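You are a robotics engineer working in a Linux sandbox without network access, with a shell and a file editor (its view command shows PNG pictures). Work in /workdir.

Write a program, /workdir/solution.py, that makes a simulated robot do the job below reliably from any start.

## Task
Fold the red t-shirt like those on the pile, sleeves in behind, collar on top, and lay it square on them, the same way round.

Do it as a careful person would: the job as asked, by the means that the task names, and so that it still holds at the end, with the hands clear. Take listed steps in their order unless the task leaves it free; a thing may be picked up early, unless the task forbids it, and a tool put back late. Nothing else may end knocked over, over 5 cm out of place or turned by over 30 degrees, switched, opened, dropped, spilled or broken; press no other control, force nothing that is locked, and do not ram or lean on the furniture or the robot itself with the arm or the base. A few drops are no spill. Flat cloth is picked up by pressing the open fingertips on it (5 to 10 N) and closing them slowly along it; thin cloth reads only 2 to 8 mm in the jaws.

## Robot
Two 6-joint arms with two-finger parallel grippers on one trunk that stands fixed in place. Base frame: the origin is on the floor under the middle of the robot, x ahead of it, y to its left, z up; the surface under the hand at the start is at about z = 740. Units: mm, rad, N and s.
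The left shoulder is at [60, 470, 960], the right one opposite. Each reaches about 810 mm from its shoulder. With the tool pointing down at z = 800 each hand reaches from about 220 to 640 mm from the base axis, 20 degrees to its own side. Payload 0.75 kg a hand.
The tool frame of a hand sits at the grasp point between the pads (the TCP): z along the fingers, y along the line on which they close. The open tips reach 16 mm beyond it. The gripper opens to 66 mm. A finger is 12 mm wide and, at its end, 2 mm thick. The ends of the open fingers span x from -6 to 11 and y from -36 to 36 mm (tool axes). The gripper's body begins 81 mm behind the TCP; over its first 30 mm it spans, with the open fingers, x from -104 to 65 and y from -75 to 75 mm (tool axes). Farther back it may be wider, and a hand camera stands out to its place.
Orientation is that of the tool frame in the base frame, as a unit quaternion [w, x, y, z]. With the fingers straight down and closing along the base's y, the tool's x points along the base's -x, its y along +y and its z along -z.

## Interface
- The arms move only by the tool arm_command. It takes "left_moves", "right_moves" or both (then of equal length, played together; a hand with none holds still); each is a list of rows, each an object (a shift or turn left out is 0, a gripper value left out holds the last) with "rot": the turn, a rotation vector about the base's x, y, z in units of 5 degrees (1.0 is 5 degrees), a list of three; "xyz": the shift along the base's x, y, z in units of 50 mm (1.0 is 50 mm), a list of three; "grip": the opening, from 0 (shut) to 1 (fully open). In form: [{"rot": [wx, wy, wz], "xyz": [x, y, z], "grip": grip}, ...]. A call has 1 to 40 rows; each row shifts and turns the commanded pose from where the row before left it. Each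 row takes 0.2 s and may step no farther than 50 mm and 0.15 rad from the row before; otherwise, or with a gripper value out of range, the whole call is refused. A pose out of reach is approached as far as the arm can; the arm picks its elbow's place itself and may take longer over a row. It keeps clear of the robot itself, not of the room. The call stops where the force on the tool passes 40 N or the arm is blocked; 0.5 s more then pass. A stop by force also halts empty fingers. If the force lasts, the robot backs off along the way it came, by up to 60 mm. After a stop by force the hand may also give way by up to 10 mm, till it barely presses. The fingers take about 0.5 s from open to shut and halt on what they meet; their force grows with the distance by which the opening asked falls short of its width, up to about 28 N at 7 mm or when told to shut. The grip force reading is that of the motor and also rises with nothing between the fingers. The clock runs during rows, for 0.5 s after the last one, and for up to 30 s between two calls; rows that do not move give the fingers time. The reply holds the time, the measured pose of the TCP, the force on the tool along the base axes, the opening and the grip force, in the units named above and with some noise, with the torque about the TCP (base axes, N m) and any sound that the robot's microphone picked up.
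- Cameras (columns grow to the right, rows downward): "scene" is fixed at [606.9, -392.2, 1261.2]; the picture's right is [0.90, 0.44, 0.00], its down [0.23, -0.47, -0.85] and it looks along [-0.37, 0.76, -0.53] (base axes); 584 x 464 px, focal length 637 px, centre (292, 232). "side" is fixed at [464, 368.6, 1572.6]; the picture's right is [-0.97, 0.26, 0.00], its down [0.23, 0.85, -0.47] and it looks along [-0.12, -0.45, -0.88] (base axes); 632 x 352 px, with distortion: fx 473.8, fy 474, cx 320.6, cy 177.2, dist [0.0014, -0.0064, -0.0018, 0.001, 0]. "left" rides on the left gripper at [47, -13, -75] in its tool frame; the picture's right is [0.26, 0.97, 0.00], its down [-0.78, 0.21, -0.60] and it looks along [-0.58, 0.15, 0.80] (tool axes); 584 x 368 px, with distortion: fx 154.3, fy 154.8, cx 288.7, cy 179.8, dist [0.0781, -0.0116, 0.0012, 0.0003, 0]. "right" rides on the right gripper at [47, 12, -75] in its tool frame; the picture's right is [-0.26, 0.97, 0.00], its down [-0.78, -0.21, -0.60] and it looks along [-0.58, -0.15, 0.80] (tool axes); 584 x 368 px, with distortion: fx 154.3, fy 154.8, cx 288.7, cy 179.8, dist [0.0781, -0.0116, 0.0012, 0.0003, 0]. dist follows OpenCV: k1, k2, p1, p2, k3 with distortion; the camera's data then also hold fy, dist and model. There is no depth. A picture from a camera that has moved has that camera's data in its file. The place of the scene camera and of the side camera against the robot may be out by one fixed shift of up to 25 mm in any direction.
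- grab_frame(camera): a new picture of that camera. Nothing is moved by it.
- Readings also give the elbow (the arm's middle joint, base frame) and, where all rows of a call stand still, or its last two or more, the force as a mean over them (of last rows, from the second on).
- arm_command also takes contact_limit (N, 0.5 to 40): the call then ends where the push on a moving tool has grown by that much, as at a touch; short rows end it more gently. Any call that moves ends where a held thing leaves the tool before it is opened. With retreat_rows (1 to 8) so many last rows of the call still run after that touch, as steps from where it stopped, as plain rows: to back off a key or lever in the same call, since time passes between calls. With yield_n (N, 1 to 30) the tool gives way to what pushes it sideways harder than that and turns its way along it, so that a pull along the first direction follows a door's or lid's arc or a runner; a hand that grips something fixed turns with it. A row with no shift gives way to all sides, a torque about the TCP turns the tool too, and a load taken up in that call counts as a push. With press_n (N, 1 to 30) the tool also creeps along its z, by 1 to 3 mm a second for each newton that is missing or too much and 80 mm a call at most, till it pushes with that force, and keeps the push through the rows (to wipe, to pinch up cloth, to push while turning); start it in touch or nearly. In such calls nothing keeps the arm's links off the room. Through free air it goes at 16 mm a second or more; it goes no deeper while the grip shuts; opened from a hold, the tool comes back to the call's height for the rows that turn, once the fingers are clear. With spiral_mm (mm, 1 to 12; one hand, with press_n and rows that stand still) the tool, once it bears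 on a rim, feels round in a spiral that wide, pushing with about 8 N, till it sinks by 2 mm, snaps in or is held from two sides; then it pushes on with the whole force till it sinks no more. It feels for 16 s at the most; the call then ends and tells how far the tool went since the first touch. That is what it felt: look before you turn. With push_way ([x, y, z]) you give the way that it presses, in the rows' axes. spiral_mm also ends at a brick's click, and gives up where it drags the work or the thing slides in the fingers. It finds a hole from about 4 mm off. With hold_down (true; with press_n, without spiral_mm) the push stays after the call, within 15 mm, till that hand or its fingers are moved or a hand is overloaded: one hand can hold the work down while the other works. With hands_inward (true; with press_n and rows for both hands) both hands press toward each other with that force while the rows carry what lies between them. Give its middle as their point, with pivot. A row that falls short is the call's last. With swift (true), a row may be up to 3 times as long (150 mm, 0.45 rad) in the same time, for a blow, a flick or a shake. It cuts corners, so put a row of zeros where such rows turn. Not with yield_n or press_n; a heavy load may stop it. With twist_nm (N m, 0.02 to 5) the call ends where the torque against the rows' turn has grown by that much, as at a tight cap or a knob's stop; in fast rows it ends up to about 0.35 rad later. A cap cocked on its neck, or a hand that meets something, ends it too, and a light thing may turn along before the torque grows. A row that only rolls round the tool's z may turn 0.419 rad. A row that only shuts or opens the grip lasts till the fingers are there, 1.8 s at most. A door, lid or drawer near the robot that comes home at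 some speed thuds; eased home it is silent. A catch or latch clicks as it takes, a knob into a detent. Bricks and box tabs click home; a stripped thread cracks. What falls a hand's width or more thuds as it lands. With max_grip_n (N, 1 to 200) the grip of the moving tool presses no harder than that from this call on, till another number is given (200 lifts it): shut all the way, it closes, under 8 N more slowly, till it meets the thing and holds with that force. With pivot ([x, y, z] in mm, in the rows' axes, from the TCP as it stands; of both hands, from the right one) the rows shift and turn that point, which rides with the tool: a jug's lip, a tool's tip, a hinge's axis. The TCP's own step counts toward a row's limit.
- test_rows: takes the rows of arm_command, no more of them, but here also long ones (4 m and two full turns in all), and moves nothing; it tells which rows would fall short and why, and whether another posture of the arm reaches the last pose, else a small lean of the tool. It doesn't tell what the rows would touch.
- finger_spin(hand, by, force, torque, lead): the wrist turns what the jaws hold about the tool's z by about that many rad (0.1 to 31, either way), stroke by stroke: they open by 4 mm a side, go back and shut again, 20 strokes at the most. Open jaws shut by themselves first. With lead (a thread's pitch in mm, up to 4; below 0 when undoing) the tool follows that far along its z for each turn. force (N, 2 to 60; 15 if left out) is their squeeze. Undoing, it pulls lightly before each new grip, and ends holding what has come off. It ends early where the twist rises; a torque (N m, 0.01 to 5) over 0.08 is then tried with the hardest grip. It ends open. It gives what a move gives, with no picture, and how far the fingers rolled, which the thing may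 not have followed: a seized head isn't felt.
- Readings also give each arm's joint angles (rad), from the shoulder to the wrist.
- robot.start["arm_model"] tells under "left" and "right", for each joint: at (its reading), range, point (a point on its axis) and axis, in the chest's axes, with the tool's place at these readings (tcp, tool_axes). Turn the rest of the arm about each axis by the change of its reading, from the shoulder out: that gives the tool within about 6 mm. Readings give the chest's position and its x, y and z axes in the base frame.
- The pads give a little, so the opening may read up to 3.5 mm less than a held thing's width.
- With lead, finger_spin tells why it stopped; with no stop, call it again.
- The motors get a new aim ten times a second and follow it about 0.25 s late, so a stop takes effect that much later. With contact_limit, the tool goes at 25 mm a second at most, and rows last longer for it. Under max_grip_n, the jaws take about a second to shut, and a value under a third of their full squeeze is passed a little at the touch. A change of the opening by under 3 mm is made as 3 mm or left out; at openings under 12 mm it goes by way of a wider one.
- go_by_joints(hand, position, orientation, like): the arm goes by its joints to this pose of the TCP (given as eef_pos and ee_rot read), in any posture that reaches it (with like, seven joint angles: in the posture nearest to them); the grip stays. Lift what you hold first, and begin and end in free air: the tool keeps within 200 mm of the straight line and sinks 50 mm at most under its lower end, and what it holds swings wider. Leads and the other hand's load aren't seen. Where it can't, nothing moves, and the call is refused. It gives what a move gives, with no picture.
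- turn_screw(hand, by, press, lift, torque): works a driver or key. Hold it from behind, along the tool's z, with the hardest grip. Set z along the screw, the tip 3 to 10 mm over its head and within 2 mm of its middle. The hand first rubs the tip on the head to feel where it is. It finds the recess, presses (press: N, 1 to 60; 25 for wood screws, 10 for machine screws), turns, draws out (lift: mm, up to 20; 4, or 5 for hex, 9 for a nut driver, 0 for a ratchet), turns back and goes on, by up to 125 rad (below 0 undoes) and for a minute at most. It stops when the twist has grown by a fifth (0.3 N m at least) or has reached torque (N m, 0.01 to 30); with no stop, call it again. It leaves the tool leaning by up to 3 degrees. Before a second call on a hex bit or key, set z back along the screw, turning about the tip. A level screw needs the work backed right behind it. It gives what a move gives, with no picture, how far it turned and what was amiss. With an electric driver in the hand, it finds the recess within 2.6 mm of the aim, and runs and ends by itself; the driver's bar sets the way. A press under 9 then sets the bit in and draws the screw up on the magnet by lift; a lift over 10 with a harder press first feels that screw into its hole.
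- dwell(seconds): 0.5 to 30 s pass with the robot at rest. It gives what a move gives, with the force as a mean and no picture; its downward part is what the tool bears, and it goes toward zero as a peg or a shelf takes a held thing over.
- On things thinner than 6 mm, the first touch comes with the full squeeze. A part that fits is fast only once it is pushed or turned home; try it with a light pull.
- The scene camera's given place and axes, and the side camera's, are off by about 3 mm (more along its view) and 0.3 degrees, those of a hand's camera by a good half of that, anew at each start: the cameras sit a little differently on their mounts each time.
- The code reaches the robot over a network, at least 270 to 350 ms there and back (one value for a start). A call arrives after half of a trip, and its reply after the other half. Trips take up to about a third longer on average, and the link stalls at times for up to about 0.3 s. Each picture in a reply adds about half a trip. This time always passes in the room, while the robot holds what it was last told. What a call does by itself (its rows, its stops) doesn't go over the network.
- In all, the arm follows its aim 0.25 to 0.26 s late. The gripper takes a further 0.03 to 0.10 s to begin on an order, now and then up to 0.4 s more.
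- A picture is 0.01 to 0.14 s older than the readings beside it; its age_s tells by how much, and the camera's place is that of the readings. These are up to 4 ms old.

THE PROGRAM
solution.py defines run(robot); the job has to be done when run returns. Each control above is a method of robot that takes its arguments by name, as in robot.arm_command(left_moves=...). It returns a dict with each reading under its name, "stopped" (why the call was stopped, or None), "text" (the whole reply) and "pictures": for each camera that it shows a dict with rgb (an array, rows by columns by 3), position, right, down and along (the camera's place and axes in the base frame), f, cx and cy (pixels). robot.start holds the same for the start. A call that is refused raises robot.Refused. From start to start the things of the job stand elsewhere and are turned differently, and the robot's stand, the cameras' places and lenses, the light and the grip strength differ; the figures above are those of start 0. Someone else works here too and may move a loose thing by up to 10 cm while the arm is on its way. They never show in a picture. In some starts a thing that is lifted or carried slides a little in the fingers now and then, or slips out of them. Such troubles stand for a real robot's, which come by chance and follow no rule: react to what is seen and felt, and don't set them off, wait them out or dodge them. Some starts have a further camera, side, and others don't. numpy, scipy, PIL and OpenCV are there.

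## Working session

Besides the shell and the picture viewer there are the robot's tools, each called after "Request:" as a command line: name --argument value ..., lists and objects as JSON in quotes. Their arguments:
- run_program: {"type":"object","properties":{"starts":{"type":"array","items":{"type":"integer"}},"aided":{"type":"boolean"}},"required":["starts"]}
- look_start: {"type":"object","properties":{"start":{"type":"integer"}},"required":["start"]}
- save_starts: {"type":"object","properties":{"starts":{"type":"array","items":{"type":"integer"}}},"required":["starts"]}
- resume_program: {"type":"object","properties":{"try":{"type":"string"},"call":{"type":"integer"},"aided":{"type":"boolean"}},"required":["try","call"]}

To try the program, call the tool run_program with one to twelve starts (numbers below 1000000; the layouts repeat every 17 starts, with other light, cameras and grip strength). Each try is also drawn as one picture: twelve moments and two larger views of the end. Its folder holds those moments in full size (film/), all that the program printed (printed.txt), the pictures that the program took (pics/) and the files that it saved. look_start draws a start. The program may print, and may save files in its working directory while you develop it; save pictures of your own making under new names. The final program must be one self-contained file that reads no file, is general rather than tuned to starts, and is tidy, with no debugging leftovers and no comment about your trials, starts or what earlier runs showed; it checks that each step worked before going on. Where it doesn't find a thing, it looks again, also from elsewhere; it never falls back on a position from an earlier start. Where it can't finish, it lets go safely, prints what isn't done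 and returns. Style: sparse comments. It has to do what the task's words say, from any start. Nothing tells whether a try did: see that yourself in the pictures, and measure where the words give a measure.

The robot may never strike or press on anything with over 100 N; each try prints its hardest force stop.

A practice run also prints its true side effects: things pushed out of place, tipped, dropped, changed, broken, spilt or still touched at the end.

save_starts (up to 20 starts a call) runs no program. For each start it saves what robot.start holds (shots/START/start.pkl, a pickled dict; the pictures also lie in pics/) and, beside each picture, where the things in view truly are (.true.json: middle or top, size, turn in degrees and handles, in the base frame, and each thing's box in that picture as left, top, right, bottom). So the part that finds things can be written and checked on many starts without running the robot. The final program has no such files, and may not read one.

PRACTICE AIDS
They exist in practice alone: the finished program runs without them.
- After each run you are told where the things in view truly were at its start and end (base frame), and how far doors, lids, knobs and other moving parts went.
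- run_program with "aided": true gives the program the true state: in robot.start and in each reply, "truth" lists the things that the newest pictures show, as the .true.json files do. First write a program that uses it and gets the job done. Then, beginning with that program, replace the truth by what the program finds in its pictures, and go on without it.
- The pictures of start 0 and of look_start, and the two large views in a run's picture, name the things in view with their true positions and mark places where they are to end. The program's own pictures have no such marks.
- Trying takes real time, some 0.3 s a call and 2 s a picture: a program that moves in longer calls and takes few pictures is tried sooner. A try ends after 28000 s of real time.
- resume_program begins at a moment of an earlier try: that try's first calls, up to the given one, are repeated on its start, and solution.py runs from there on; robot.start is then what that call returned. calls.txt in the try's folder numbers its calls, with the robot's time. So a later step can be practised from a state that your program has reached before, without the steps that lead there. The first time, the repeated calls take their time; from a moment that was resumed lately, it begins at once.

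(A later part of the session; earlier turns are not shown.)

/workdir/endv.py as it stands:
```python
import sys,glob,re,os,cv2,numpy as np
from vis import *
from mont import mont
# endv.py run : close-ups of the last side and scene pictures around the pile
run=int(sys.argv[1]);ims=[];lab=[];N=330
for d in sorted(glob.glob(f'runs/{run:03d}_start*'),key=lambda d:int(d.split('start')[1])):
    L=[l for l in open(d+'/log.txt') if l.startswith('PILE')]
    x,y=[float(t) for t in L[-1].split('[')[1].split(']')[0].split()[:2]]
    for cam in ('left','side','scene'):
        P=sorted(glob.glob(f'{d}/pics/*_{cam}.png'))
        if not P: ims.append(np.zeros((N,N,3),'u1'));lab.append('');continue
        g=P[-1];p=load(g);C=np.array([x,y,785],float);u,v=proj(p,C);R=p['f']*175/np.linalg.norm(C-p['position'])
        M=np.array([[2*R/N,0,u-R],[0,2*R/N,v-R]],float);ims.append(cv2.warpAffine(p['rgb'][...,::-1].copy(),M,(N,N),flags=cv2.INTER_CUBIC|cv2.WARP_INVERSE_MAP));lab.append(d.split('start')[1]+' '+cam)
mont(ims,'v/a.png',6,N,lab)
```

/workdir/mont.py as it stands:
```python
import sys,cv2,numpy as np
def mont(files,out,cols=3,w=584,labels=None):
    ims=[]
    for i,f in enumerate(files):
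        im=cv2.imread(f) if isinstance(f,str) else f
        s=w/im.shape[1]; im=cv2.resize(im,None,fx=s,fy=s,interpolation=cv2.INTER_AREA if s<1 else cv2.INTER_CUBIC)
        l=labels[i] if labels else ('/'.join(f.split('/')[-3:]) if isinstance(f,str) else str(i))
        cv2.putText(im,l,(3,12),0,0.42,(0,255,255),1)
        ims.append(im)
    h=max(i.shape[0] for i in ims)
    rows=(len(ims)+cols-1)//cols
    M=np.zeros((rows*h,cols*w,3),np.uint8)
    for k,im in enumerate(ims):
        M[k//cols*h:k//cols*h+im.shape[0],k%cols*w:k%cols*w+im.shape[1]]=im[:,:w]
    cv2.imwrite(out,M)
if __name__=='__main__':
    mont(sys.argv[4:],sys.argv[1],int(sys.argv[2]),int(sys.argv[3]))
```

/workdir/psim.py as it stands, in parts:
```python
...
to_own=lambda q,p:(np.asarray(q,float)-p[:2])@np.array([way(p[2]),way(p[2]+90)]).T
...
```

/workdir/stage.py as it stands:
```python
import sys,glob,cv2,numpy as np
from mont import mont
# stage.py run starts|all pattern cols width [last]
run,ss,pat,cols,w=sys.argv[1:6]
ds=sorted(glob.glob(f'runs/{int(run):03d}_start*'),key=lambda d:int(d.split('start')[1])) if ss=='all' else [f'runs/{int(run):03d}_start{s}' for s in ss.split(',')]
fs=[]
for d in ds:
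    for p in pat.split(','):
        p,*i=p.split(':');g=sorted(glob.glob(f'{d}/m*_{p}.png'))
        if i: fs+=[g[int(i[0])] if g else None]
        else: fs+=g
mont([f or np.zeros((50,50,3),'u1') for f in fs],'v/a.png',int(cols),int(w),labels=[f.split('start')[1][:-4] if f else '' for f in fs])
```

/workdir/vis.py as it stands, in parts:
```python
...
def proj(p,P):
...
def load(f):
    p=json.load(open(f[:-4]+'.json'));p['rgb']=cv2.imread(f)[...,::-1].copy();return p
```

```bash
cd /workdir && cat > wd.py <<'E'
import sys,glob,re
for run in sys.argv[1:]:
  for d in sorted(glob.glob(f'runs/{int(run):03d}_start*'),key=lambda d:int(d.split('start')[1])):
    s='';last=None
    for l in open(d+'/log.txt'):
        k=l.split()[0] if l.strip() else ''
        if k in('pinch','fold_side','fold_onto_pile'):
            w=re.findall(r'\| ([lr]) \[[^]]* ([-\d.]+) *\] e.*?w ([-\d.]+) ([-\d.]+)',l)
            if all(float(x[2])>20 for x in w): continue
            if k=='pinch': s+=' |P'
            elif last==k and k=='fold_side': continue
            else: s+=' >'
            s+=''.join(f" {h}{float(a):.1f}/{float(f):.0f}"+(f"@{float(z)-740:.0f}" if k=='pinch' else '') for h,z,a,f in w);last=k
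    print(d[5:].replace('_start',' '),s)
E
python3 wd.py 22 23
```

```text
022 0  |P l5.9/5@18 r2.3/28@20 > l3.3/28 r2.0/28 |P l6.9/4@18 r5.3/4@20 > l3.3/28 r2.3/28 |P l6.3/21@17 r5.3/3@28 > l5.9/20 r3.0/28 > l5.9/20 r3.0/28
022 1  |P l4.4/33@17 r3.6/14@18 > l4.4/33 r3.4/14 |P l3.2/30@17 r2.8/33@18 > l3.0/31 r2.8/34 |P l6.4/11@11 r6.8/10@19 > l6.2/10 r6.4/8 > l6.2/10 r6.4/8
022 2  |P l3.4/33@18 r2.8/33@19 > l3.4/33 r2.8/34 |P l3.1/33@19 r2.8/33@18 > l3.1/33 r2.8/33 |P l5.3/33@18 r6.7/13@21 > l5.3/33 r6.2/11 > l5.0/32 r6.2/11
022 4  |P l2.9/33@19 r3.2/33@18 > l2.9/33 r2.9/33 |P l3.2/33@19 r1.8/33@18 > l3.2/33 r1.8/33 |P l13.7/0@26 r11.2/1@21 |P l7.2/12@24 r3.6/33@21 |P r11.5/0@21 |P r4.3/33@21 > l6.8/11 r4.0/33 > l6.8/11 r4.0/33
022 5  |P l3.4/32@17 r2.9/33@18 > l3.4/33 r2.9/33 |P l3.3/33@17 r3.0/33@18 > l3.3/32 r2.9/33 |P l7.6/12@15 r6.9/15@20 > l7.2/12 r6.6/13 > l7.3/11 r6.5/13
022 7  |P l3.1/33@19 r3.5/31@19 > l3.1/34 r3.5/30 |P l4.3/33@19 r3.5/32@18 > l4.3/33 r3.1/33 |P l6.6/15@20 r7.0/10@18 > l6.2/14 r6.6/9 > l6.2/15 r6.6/8
022 8  |P l4.3/33@19 r3.9/33@18 > l4.3/33 r3.9/34 |P l3.5/32@19 r3.5/33@18 > l3.5/32 r3.5/33 |P l10.5/4@25 r10.5/3@21 |P l6.6/10@24 r6.6/18@21 > l6.6/10 r6.2/18 > l6.6/10 r6.2/18
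022 9  |P l6.1/3@18 r6.3/4@19 > l3.6/25 r3.1/24 |P l6.5/3@18 r5.8/2@18 > l3.4/24 r5.5/2 |P l7.9/9@14 r8.1/8@16 > l7.3/7 r7.6/7 > l7.3/7 r7.5/7
022 11  |P l3.4/31@18 r6.1/5@18 > l3.2/31 r3.1/31 |P l3.4/31@19 r5.9/3@17 > l3.4/31 r3.1/31 |P l7.6/7@24 r7.6/8@16 > l6.8/5 r7.0/6 > l7.0/6 r7.4/8
022 12  |P l3.3/29@17 r3.6/29@18 > l3.3/29 r3.6/30 |P l3.3/28@17 r3.0/26@18 > l3.3/28 r3.0/26 |P l6.9/10@17 r6.6/18@15 > l6.6/10 r6.3/16 > l6.6/10 r6.3/16
022 14  |P l6.5/4@18 r6.5/4@18 > l3.6/29 r3.6/29 |P l6.1/4@19 r5.8/4@18 > l3.2/29 r3.2/29 |P l6.8/6@21 r7.9/11@20 > l6.5/7 r7.2/9 > l6.5/6 r7.2/9
022 16  |P l3.4/31@18 r2.9/31@18 > l3.2/31 r2.9/31 |P l3.5/31@18 r3.2/31@18 > l3.4/31 r3.1/30 |P l6.7/8@22 r6.9/7@18 > l6.3/7 r6.4/6 > l6.9/8 r6.9/7
023 17  |P l3.2/33@18 r1.9/32@20 > l3.2/33 r1.9/33 |P l3.2/32@18 r2.9/33@20 > l3.2/32 r2.9/32 |P l6.1/6@16 r3.8/8@27 > l3.5/33 r3.8/8 > l3.5/33 r3.8/8
023 20  |P l3.6/25@18 r3.6/26@19 > l3.6/25 r3.8/27 |P l4.1/7@18 r6.0/4@19 > l3.8/6 r2.9/27 |P l7.9/16@19 r7.0/10@20 > l7.2/14 r6.7/9 > l7.2/14 r6.5/9
023 21  |P l3.1/33@19 r3.1/32@18 > l3.1/33 r3.1/32 |P l3.1/33@19 r3.1/33@19 > l3.1/33 r3.1/33 |P l7.3/16@21 r7.6/11@22 > l7.0/16 r6.7/8 > l7.0/16 r6.4/8
023 22  |P l3.1/33@17 r3.1/33@18 > l3.1/33 r3.1/33 |P l3.1/33@17 r2.7/33@18 > l3.1/33 r2.7/33 |P l7.0/14@15 r6.6/11@20 > l6.6/14 r6.2/9 > l6.6/14 r6.2/8
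023 23  |P l3.5/31@18 r5.9/4@18 > l3.5/31 r3.1/31 |P l5.1/4@18 r2.7/31@18 > l3.5/31 r2.7/31 |P l7.8/9@15 r6.6/12@21 > l7.4/7 r4.7/31 > l7.4/7 r4.7/30
023 24  |P l6.5/3@19 r3.8/25@18 > l3.6/25 r3.8/25 |P l3.6/25@19 r7.6/4@18 > l3.6/24 r3.1/24 |P l11.5/3@21 r12.0/3@19 |P l7.3/10@20 r7.3/9@18 > l7.1/10 r6.9/8 > l7.1/10 r6.7/7
023 27  |P l5.7/4@19 r6.1/4@18 > l3.6/25 r3.3/25 |P l5.1/4@19 r7.6/5@18 > l4.6/3 r3.1/25 |P l8.2/9@22 r7.9/10@17 > l7.6/8 r7.5/9 > l7.6/8 r7.3/9
023 28  |P l6.2/3@18 r4.8/3@17 > l3.4/26 r3.6/24 |P l6.5/3@18 r6.2/6@17 > l3.4/25 r3.1/25 |P l8.2/8@24 r7.4/9@17 > l7.7/7 r6.7/7 > l7.7/7 r6.7/7
023 30  |P l6.2/4@19 r3.4/25@20 > l3.4/26 r3.1/25 |P l3.4/26@18 r3.1/26@19 > l3.1/26 r3.1/26 |P l7.3/16@19 r4.8/5@24 > l7.0/15 r4.2/4 > l7.0/15 r4.2/3
023 31  |P l3.8/23@19 r3.8/22@18 > l3.6/23 r3.8/23 |P l5.9/3@19 r3.4/23@18 > l3.0/23 r3.2/23 |P l7.2/9@22 r6.8/8@19 > l6.8/8 r4.8/22 > l6.8/8 r4.8/23
023 32  |P l3.5/32@17 r3.0/33@18 > l3.5/32 r3.0/33 |P l5.1/4@17 r5.8/5@18 > l3.2/32 r3.0/33 |P l8.3/11@17 r5.8/5@17 > l7.8/9 r3.7/33 > l7.8/9 r3.5/33
023 33  |P l3.4/32@18 r3.1/33@18 > l3.1/33 r3.1/33 |P l3.1/33@18 r3.1/30@18 > l3.1/33 r3.1/29 |P l7.0/11@24 r3.1/33@19 |P r11.8/0@19 |P r6.2/17@19 > l6.5/9 r5.3/33 > l6.5/9 r5.3/33
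```

```bash
cd /workdir && cat > pd.py <<'E'
import sys,glob,numpy as np
from psim import to_own,way,wrap
np.set_printoptions(suppress=True,precision=2,linewidth=200)
TAP={0:0,90:-3,180:0,-90:3};D=[]
for run in sys.argv[1:]:
  for d in sorted(glob.glob(f'runs/{int(run):03d}_start*')):
    n=int(d.split('start')[1]);last=pend=None
    for l in open(d+'/log.txt'):
        if l.startswith('PUSHED'): pend=(np.array(l.split('[')[1].split(']')[0].split(),float),eval('['+l.split('[')[2].split(']')[0]+']'),float(l.split()[-1]))
        if l.startswith('PILE'):
            per=np.array(l.split('[')[1].split(']')[0].split(),float)[:3];t=eval(l.split('truth')[1])
            if 'top' not in t: last=pend=None;continue
            b=np.array(t['top'],float)
            if pend and last:
                end,(side,turn,L),tw=pend;c=end[2]+side+TAP[side];mv=to_own(b[:2],np.r_[last[1][:2],c]);pm=to_own(per[:2],np.r_[end[:2],c])
                D.append([n,side,turn,L,tw,mv[0]-L,mv[1],b[2]-last[1][2],*pm,per[2]-end[2],last[0][2]-last[1][2]])
            last=(per,b);pend=None
D=np.array(D)
for side in (90,-90,180,0):
    d=D[(D[:,1]==side)&(D[:,3]>(40 if side else 0))];X=np.c_[d[:,2],1+0*d[:,0]]
    for k,nm in((5,'along'),(6,'lat'),(7,'dhead'),(8,'p along'),(9,'p lat'),(10,'p head'),(11,'head bias')):
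        c=np.linalg.lstsq(X,d[:,k],rcond=None)[0];print(side,len(d),nm,c,(d[:,k]-X@c).std().round(1))
d=D[D[:,1]==90];print(d[:,[0,2,3,4,6,7,9,10,11]].round())
E
python3 pd.py 23
```

```text
90 48 along [-0.02  1.61] 5.7
90 48 lat [0.7 1.1] 6.1
90 48 dhead [0.8  0.52] 2.5
90 48 p along [0.05 0.56] 5.7
90 48 p lat [0.78 0.67] 6.2
90 48 p head [-0.18  0.63] 2.8
90 48 head bias [0.   2.06] 3.0
-90 36 along [-0.16  1.95] 4.6
-90 36 lat [ 1.72 -1.21] 4.1
-90 36 dhead [ 0.97 -0.87] 2.0
-90 36 p along [-0.16  0.2 ] 4.3
-90 36 p lat [ 1.57 -1.29] 3.7
-90 36 p head [-0.07 -0.98] 1.8
-90 36 head bias [ 0.02 -1.  ] 0.7
180 11 along [-0.22  3.23] 3.3
180 11 lat [ 1.04 -0.58] 4.7
180 11 dhead [0.47 0.04] 2.6
180 11 p along [-0.21  2.66] 3.0
180 11 p lat [ 1.03 -0.08] 5.2
180 11 p head [-0.56  0.17] 2.6
180 11 head bias [ 0.02 -1.57] 0.3
0 3 along [-8.44 29.64] 0.6
0 3 lat [ 1.9  -0.11] 1.1
0 3 dhead [0.5 3.5] 0.4
0 3 p along [-5.63 20.03] 0.1
0 3 p lat [-2. 15.] 1.0
0 3 p head [ 1.2 -3.6] 0.2
0 3 head bias [-6.15 23.65] 1.9
[[ 17. -21.  98.   6. -26. -21. -29.  -1.   1.]
 [ 17.   3. 102.   5.   1.   0.   0.  -2.   0.]
 [ 17.  14. 105.   4.   9.  12.   9.  -2.   1.]
 [ 17.  18. 112.   3.  16.  18.  18.   4.   2.]
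 [ 20.  -1.  99.   1.   3.   3.   3.   3.   1.]
 [ 20.  -3. 100.   3.   0.  -2.   0.   0.   0.]
 [ 20.   1. 102.   4.  -1.   0.  -0.   1.  -0.]
 [ 20.   5. 104.   4.   2.   5.   2.   1.   1.]
 [ 21.   1.  95.  -5.   5.   7.   2.   6.   2.]
 [ 21.  -6.  92.  -1.   1.  -3.   0.   2.   2.]
 [ 21.  -5.  88.   1.  -1.  -5.  -0.   0.   2.]
 [ 21.  -0.  78.   1.  -1.   0.   0.   0.   2.]
 [ 22. -21.  96.  -0.  -8. -15. -11.   5.   3.]
 [ 22. -15.  95.   3.   0. -15.  -1.   0.   2.]
 [ 22.  21.  95.   3.  20.  14.  20.  -6.   2.]
 [ 22.  21.  87.  -1.  25.  18.  27.  -2.   3.]
 [ 23. -21.  88.  -2.  -6. -11.  -8.   9.   8.]
 [ 23. -16.  84.   4.  -3. -14.  -4.   2.   7.]
 [ 23.   7.  82.   6.  -1.   7.   1.   1.   7.]
 [ 23.  20.  75.   6.  23.  13.  26.  -8.   8.]
 [ 24.  -7. 102.  -3.  -9.  -5. -10.   3.  -2.]
 [ 24.  -2. 103.  -0.  -5.  -3.  -5.  -1.  -1.]
 [ 24.   5. 104.  -1.   1.   4.   0.  -1.  -1.]
 [ 24.   6. 105.  -2.   2.   6.   2.  -1.  -0.]
 [ 27.  -2.  88.  -6.   6.   4.   4.   6.   1.]
 [ 27.  -6.  87.  -2.  -4.  -5.  -3.   0.   1.]
 [ 27.   1.  85.  -2.  -1.   1.  -1.  -1.   0.]
 [ 27.   6.  80.  -3.  -0.   5.   0.  -1.  -1.]
 [ 28. -10.  94.  -7.  -8.  -4.  -9.   4.   5.]
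 [ 28.  -3.  97.  -4.  -1.  -2.  -2.   2.   3.]
 [ 28.   4.  98.  -2.  -3.   5.  -4.   0.   4.]
 [ 28.  14. 104.  -2.  -7.  15.  -8.   1.   3.]
 [ 30. -21.  96.   2.  -8. -14.  -9.  10.   5.]
 [ 30. -19.  96.  10. -10. -20. -14.  -1.   8.]
 [ 30.  20. 102.   9.  28.  14.  27.  -7.   7.]
 [ 30.  18.  88.   4.  28.  15.  28.  -0.   7.]
 [ 31. -13. 106.  -3.  -6.  -6.  -9.   7.   1.]
 [ 31.  -7. 106.   1.  -5.  -6.  -4.   2.   1.]
 [ 31.   4. 106.   3.  -0.   1.  -1.  -4.   3.]
 [ 31.  16. 113.  -0.   5.  13.   7.  -2.   1.]
 [ 32. -15.  97.   0.  -5. -11.  -5.   6.   1.]
 [ 32.  -6.  97.   5.  -7.  -5.  -9.   1.   3.]
 [ 32.  10.  96.   5.   5.  10.   6.   0.   3.]
 [ 32.  14.  89.   6.  16.  13.  16.  -3.   4.]
 [ 33. -10.  98.  -7. -13. -11. -16.  -3.  -2.]
 [ 33.   2. 101.  -9.  -0.   0.  -1.  -2.  -4.]
 [ 33.   5. 103. -11.   4.   4.   3.  -2.  -4.]
 [ 33.   4. 107. -12.   0.   4.   1.   0.  -4.]]
```

```bash
cd /workdir && python3 stage.py 23 all f2:0,f2:-1 6 300
```

```text
(no output)
```

View /workdir/v/a.png

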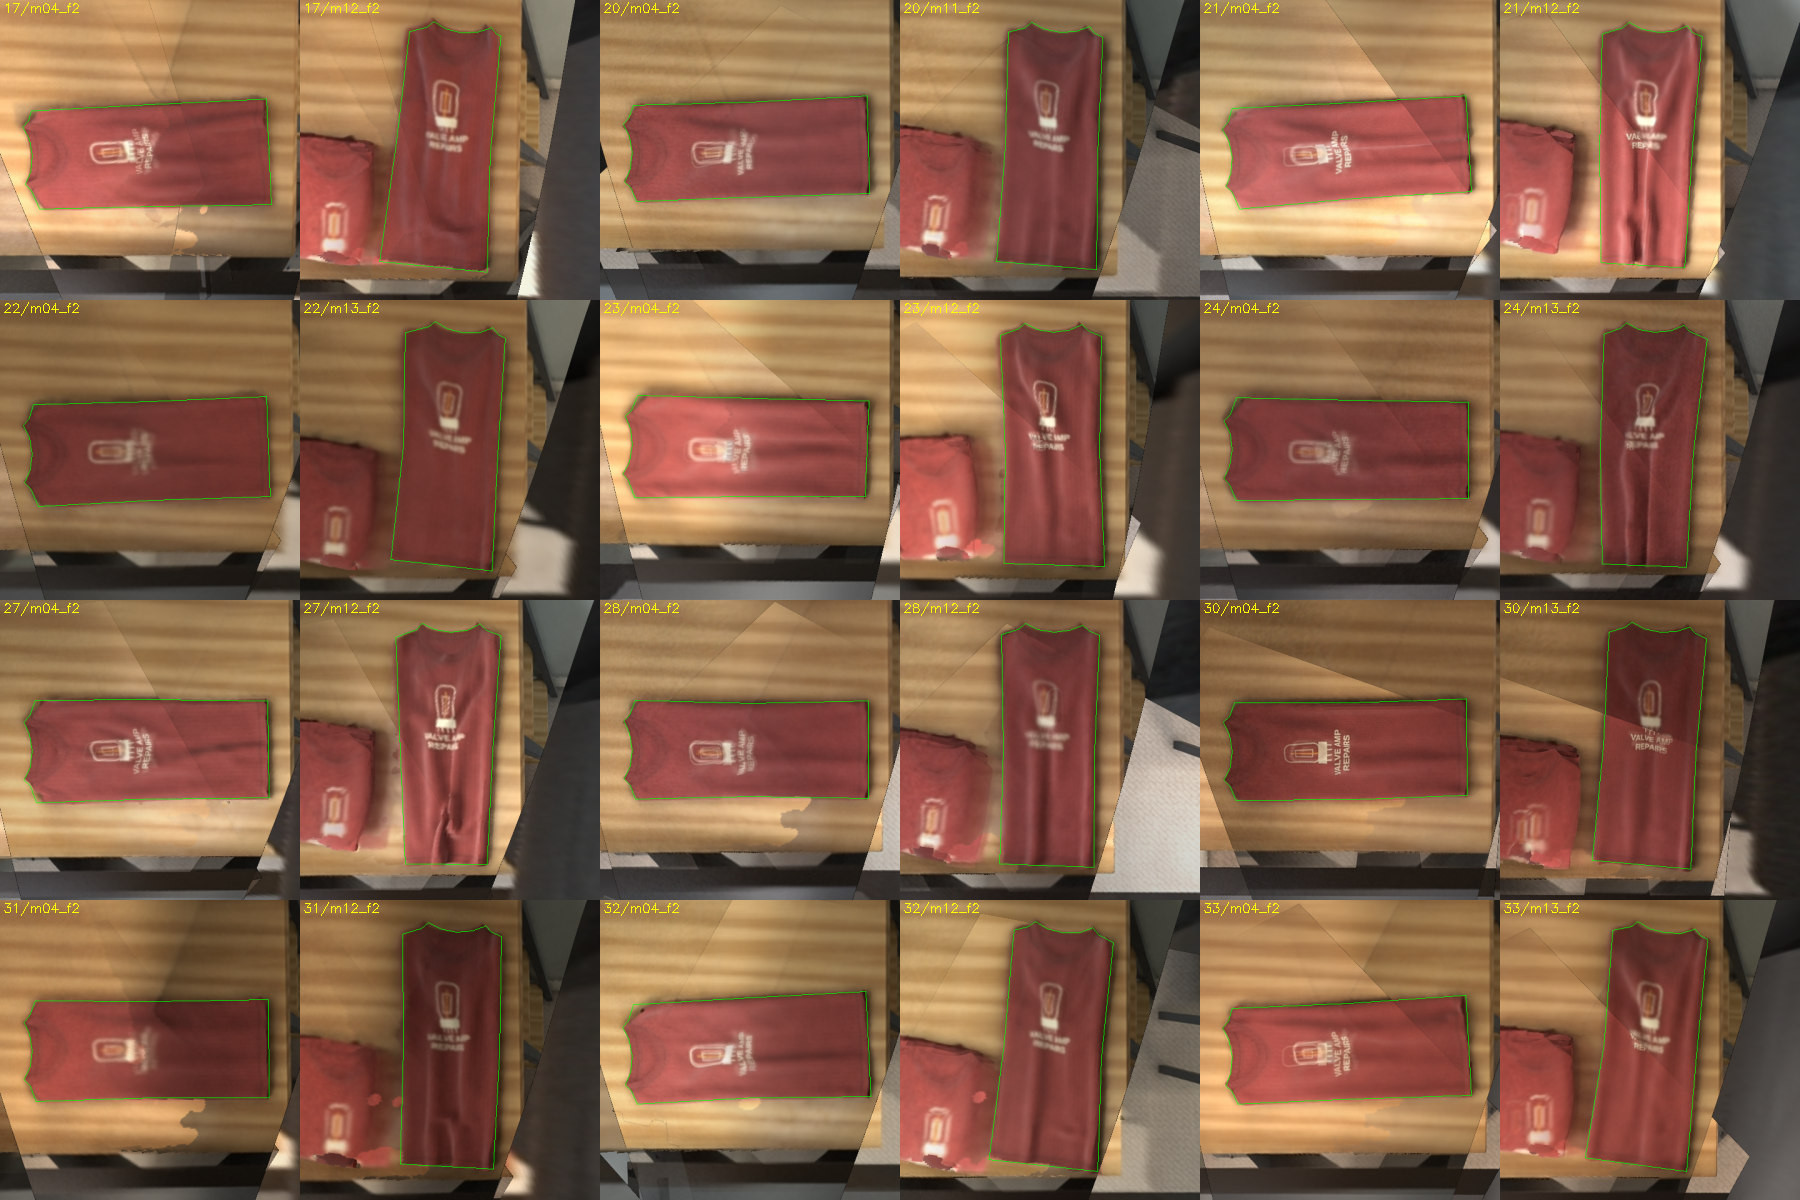

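```bash
cd /workdir && cat > hang.py <<'E'
import sys,glob,re,cv2,numpy as np
from vis import *
from mont import mont
run=int(sys.argv[1]);ims=[];lab=[];N=440
for s in sys.argv[2].split(','):
    d=f'runs/{run:03d}_start{s}';P=sorted(glob.glob(d+'/pics/*.png'));n=[int(p.split('/')[-1][:3]) for p in P];c=[p.split('_')[-1][:-4] for p in P]
    k=[i for i in range(1,len(P)-1) if c[i]=='scene' and c[i-1]=='scene' and n[i+1]==n[i]+1 and c[i+1] in('side','scene') and n[i]-n[i-1]>2]
    for i in (k[-1],k[-1]+1):
        p=load(P[i]);C=np.array([500,175,920],float);u,v=proj(p,C);R=p['f']*220/np.linalg.norm(C-p['position'])
        M=np.array([[2*R/N,0,u-R],[0,2*R/N,v-R]],float);ims.append(cv2.warpAffine(p['rgb'][...,::-1].copy(),M,(N,N),flags=cv2.INTER_CUBIC|cv2.WARP_INVERSE_MAP));lab.append(s+' '+c[i])
mont(ims,'v/a.png',4,N,lab)
E
python3 hang.py 23 17,23,30,22,20,28; for s in 17 23 30 22 20 28 33; do grep -A1 fold_onto runs/023_start$s/log.txt | grep TRUTH | head -1 | cut -c30-420; done
```

```text
', 'centre': [499.0, 171.0, 898.0], 'corners': [[428.0, 123.0, 800.0], [532.0, 83.0, 771.0], [581.0, 188.0, 784.0], [487.0, 275.0, 823.0]], 'top_z': 1036.0, 'own_corners': [[465.0, 246.0, 798.0], [437.0, 126.0, 793.0], [488.0, 137.0, 755.0], [513.0, 189.0, 828.0]], 'lies_open': 0.12, 'neck': [532.0, 164.0, 779.0]}
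', 'centre': [522.0, 210.0, 919.0], 'corners': [[462.0, 280.0, 809.0], [511.0, 111.0, 1013.0], [568.0, 129.0, 824.0], [540.0, 315.0, 820.0]], 'top_z': 1038.0, 'own_corners': [[501.0, 267.0, 795.0], [512.0, 205.0, 803.0], [561.0, 203.0, 853.0], [555.0, 196.0, 850.0]], 'lies_open': 0.09, 'neck': [573.0, 215.0, 803.0]}
', 'centre': [508.0, 164.0, 902.0], 'corners': [[438.0, 191.0, 823.0], [465.0, 88.0, 862.0], [574.0, 88.0, 799.0], [543.0, 267.0, 809.0]], 'top_z': 1035.0, 'own_corners': [[501.0, 210.0, 798.0], [472.0, 142.0, 780.0], [504.0, 145.0, 779.0], [514.0, 158.0, 848.0]], 'lies_open': 0.1, 'neck': [542.0, 167.0, 786.0]}
', 'centre': [503.0, 175.0, 919.0], 'corners': [[495.0, 273.0, 843.0], [478.0, 77.0, 1011.0], [555.0, 104.0, 813.0], [534.0, 273.0, 834.0]], 'top_z': 1036.0, 'own_corners': [[508.0, 203.0, 798.0], [469.0, 164.0, 806.0], [506.0, 162.0, 852.0], [511.0, 172.0, 851.0]], 'lies_open': 0.09, 'neck': [515.0, 165.0, 803.0]}
', 'centre': [524.0, 157.0, 916.0], 'corners': [[485.0, 64.0, 1011.0], [546.0, 82.0, 813.0], [572.0, 224.0, 828.0], [508.0, 240.0, 965.0]], 'top_z': 1032.0, 'own_corners': [[529.0, 177.0, 793.0], [487.0, 177.0, 812.0], [557.0, 155.0, 863.0], [515.0, 144.0, 850.0]], 'lies_open': 0.09, 'neck': [559.0, 126.0, 801.0]}
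', 'centre': [514.0, 154.0, 911.0], 'corners': [[451.0, 182.0, 820.0], [490.0, 59.0, 1007.0], [548.0, 80.0, 811.0], [534.0, 240.0, 874.0]], 'top_z': 1031.0, 'own_corners': [[508.0, 187.0, 789.0], [501.0, 153.0, 794.0], [549.0, 158.0, 859.0], [514.0, 137.0, 845.0]], 'lies_open': 0.09, 'neck': [554.0, 128.0, 804.0]}
', 'centre': [525.0, 173.0, 920.0], 'corners': [[457.0, 189.0, 856.0], [488.0, 94.0, 1013.0], [573.0, 109.0, 807.0], [531.0, 259.0, 988.0]], 'top_z': 1045.0, 'own_corners': [[514.0, 209.0, 789.0], [512.0, 162.0, 829.0], [555.0, 192.0, 864.0], [518.0, 168.0, 851.0]], 'lies_open': 0.1, 'neck': [548.0, 151.0, 801.0]}
```

View /workdir/v/a.png

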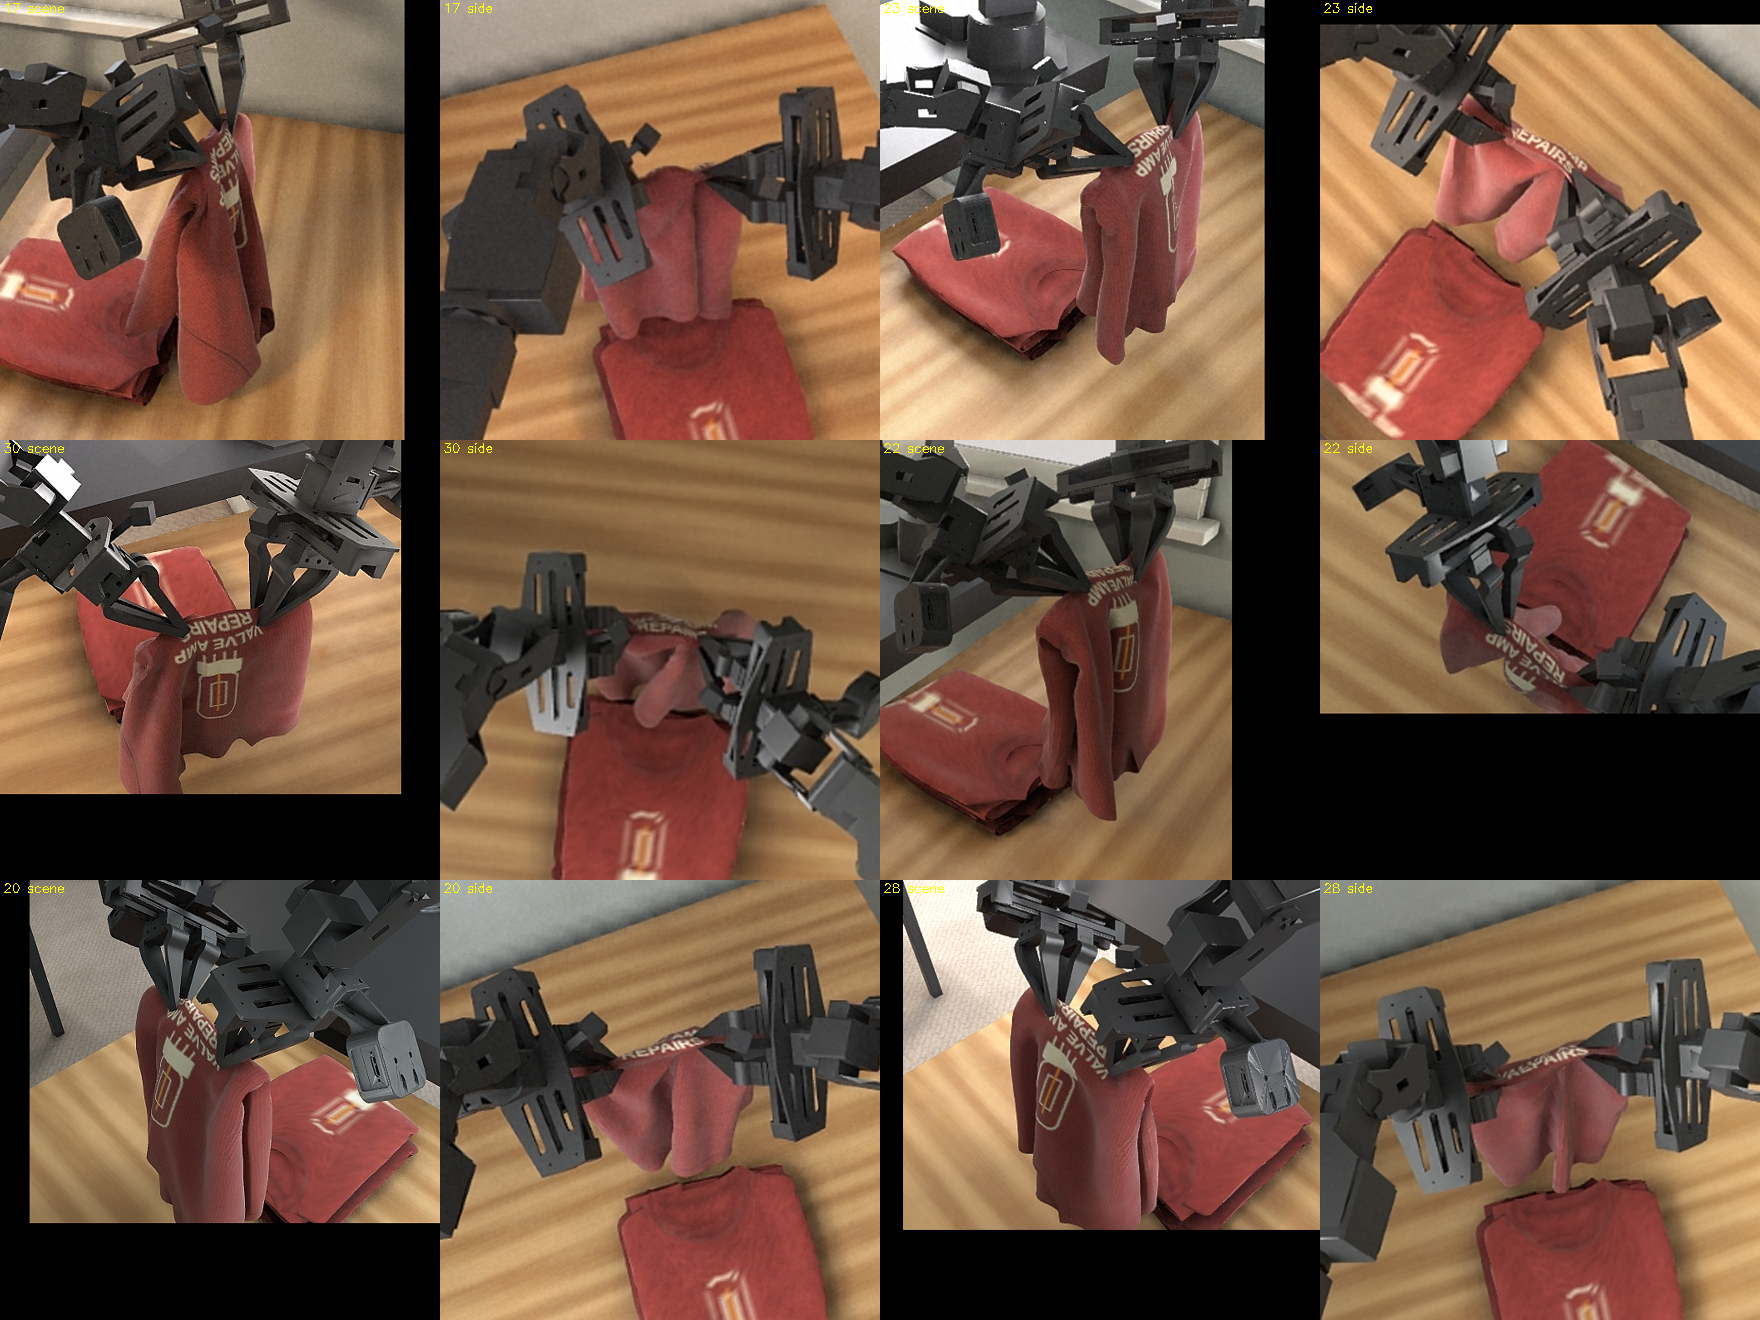

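```bash
cd /workdir && python3 endv.py 23; python3 oc.py 22 | grep -v end2 | grep 'end\|==' | cut -c1-150
```

```text
== 0 
   end  hem   67  -5 slv   24  14 near  108  -45 =153 far   95  -90 =185 | u near -94 -91 far 116 139 hem 105 97 neck 140,18 top 97 zmin 22 pile [-103
== 1 
   end  hem   64 -38 slv   64  14 near  101  -82 =183 far  107  -83 =190 | u near -106 -113 far 108 119 hem 122 115 neck 126,12 top 77 zmin 49 pile [ 
== 2 flush:0
   end  hem   67 -32 slv   55  -1 near   94  -87 =181 far  109  -93 =202 | u near -112 -114 far 102 124 hem 105 104 neck 120,-1 top 80 zmin 47 pile [ 
== 4 pats:(70,5,-70)
   end  hem   61 -20 slv   11  21 near   98  -50 =148 far  109  -90 =199 | u near -35 -18 far 128 126 hem 136 92 neck 133,-42 top 144 zmin 2 pile [ -8
== 5 
   end  hem   50 -31 slv   33  -5 near  103  -84 =187 far   91 -110 =201 | u near -108 -119 far 117 99 hem 119 102 neck 116,-12 top 80 zmin 47 pile [-
== 7 dragn:10
   end  hem   57   5 slv   71 -11 near  130  -45 =175 far  115  -66 =181 | u near -61 -75 far 160 154 hem 141 142 neck 154,32 top 85 zmin 34 pile [-13
== 8 
   end  hem   76   3 slv   22  -1 near   97  -92 =189 far  111  -93 =204 | u near -103 -95 far 114 137 hem 114 101 neck 130,3 top 82 zmin 42 pile [ -5
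== 9 pats:(70,5,-70),flush:0
   end  hem   65 -17 slv   45  16 near  111  -86 =197 far  100  -94 =194 | u near -109 -105 far 115 116 hem 103 127 neck 124,-2 top 78 zmin 47 pile [ 
== 11 
   end  hem   71 -43 slv   28 -10 near   64  -95 =159 far  105  -85 =190 | u near -61 31 far 137 173 hem 136 147 neck 146,-4 top 134 zmin 15 pile [ -8
== 12 pats:(70,5,-70)
   end  hem   76 -32 slv   23  14 near   80 -106 =186 far   98  -81 =179 | u near -110 -97 far 128 137 hem 135 142 neck 119,1 top 77 zmin 24 pile [-19
== 14 dragn:22
   end  hem   97 -14 slv   26   4 near  103 -106 =209 far  122  -89 =211 | u near -103 -101 far 105 129 hem 112 109 neck 123,-8 top 83 zmin 43 pile [-
== 16 dragn:10
   end  hem   59 -44 slv  -13 123 near   77 -123 =200 far  126  -87 =213 | u near 14 42 far 129 164 hem 127 135 neck 172,-35 top 117 zmin 11 pile [-17
```

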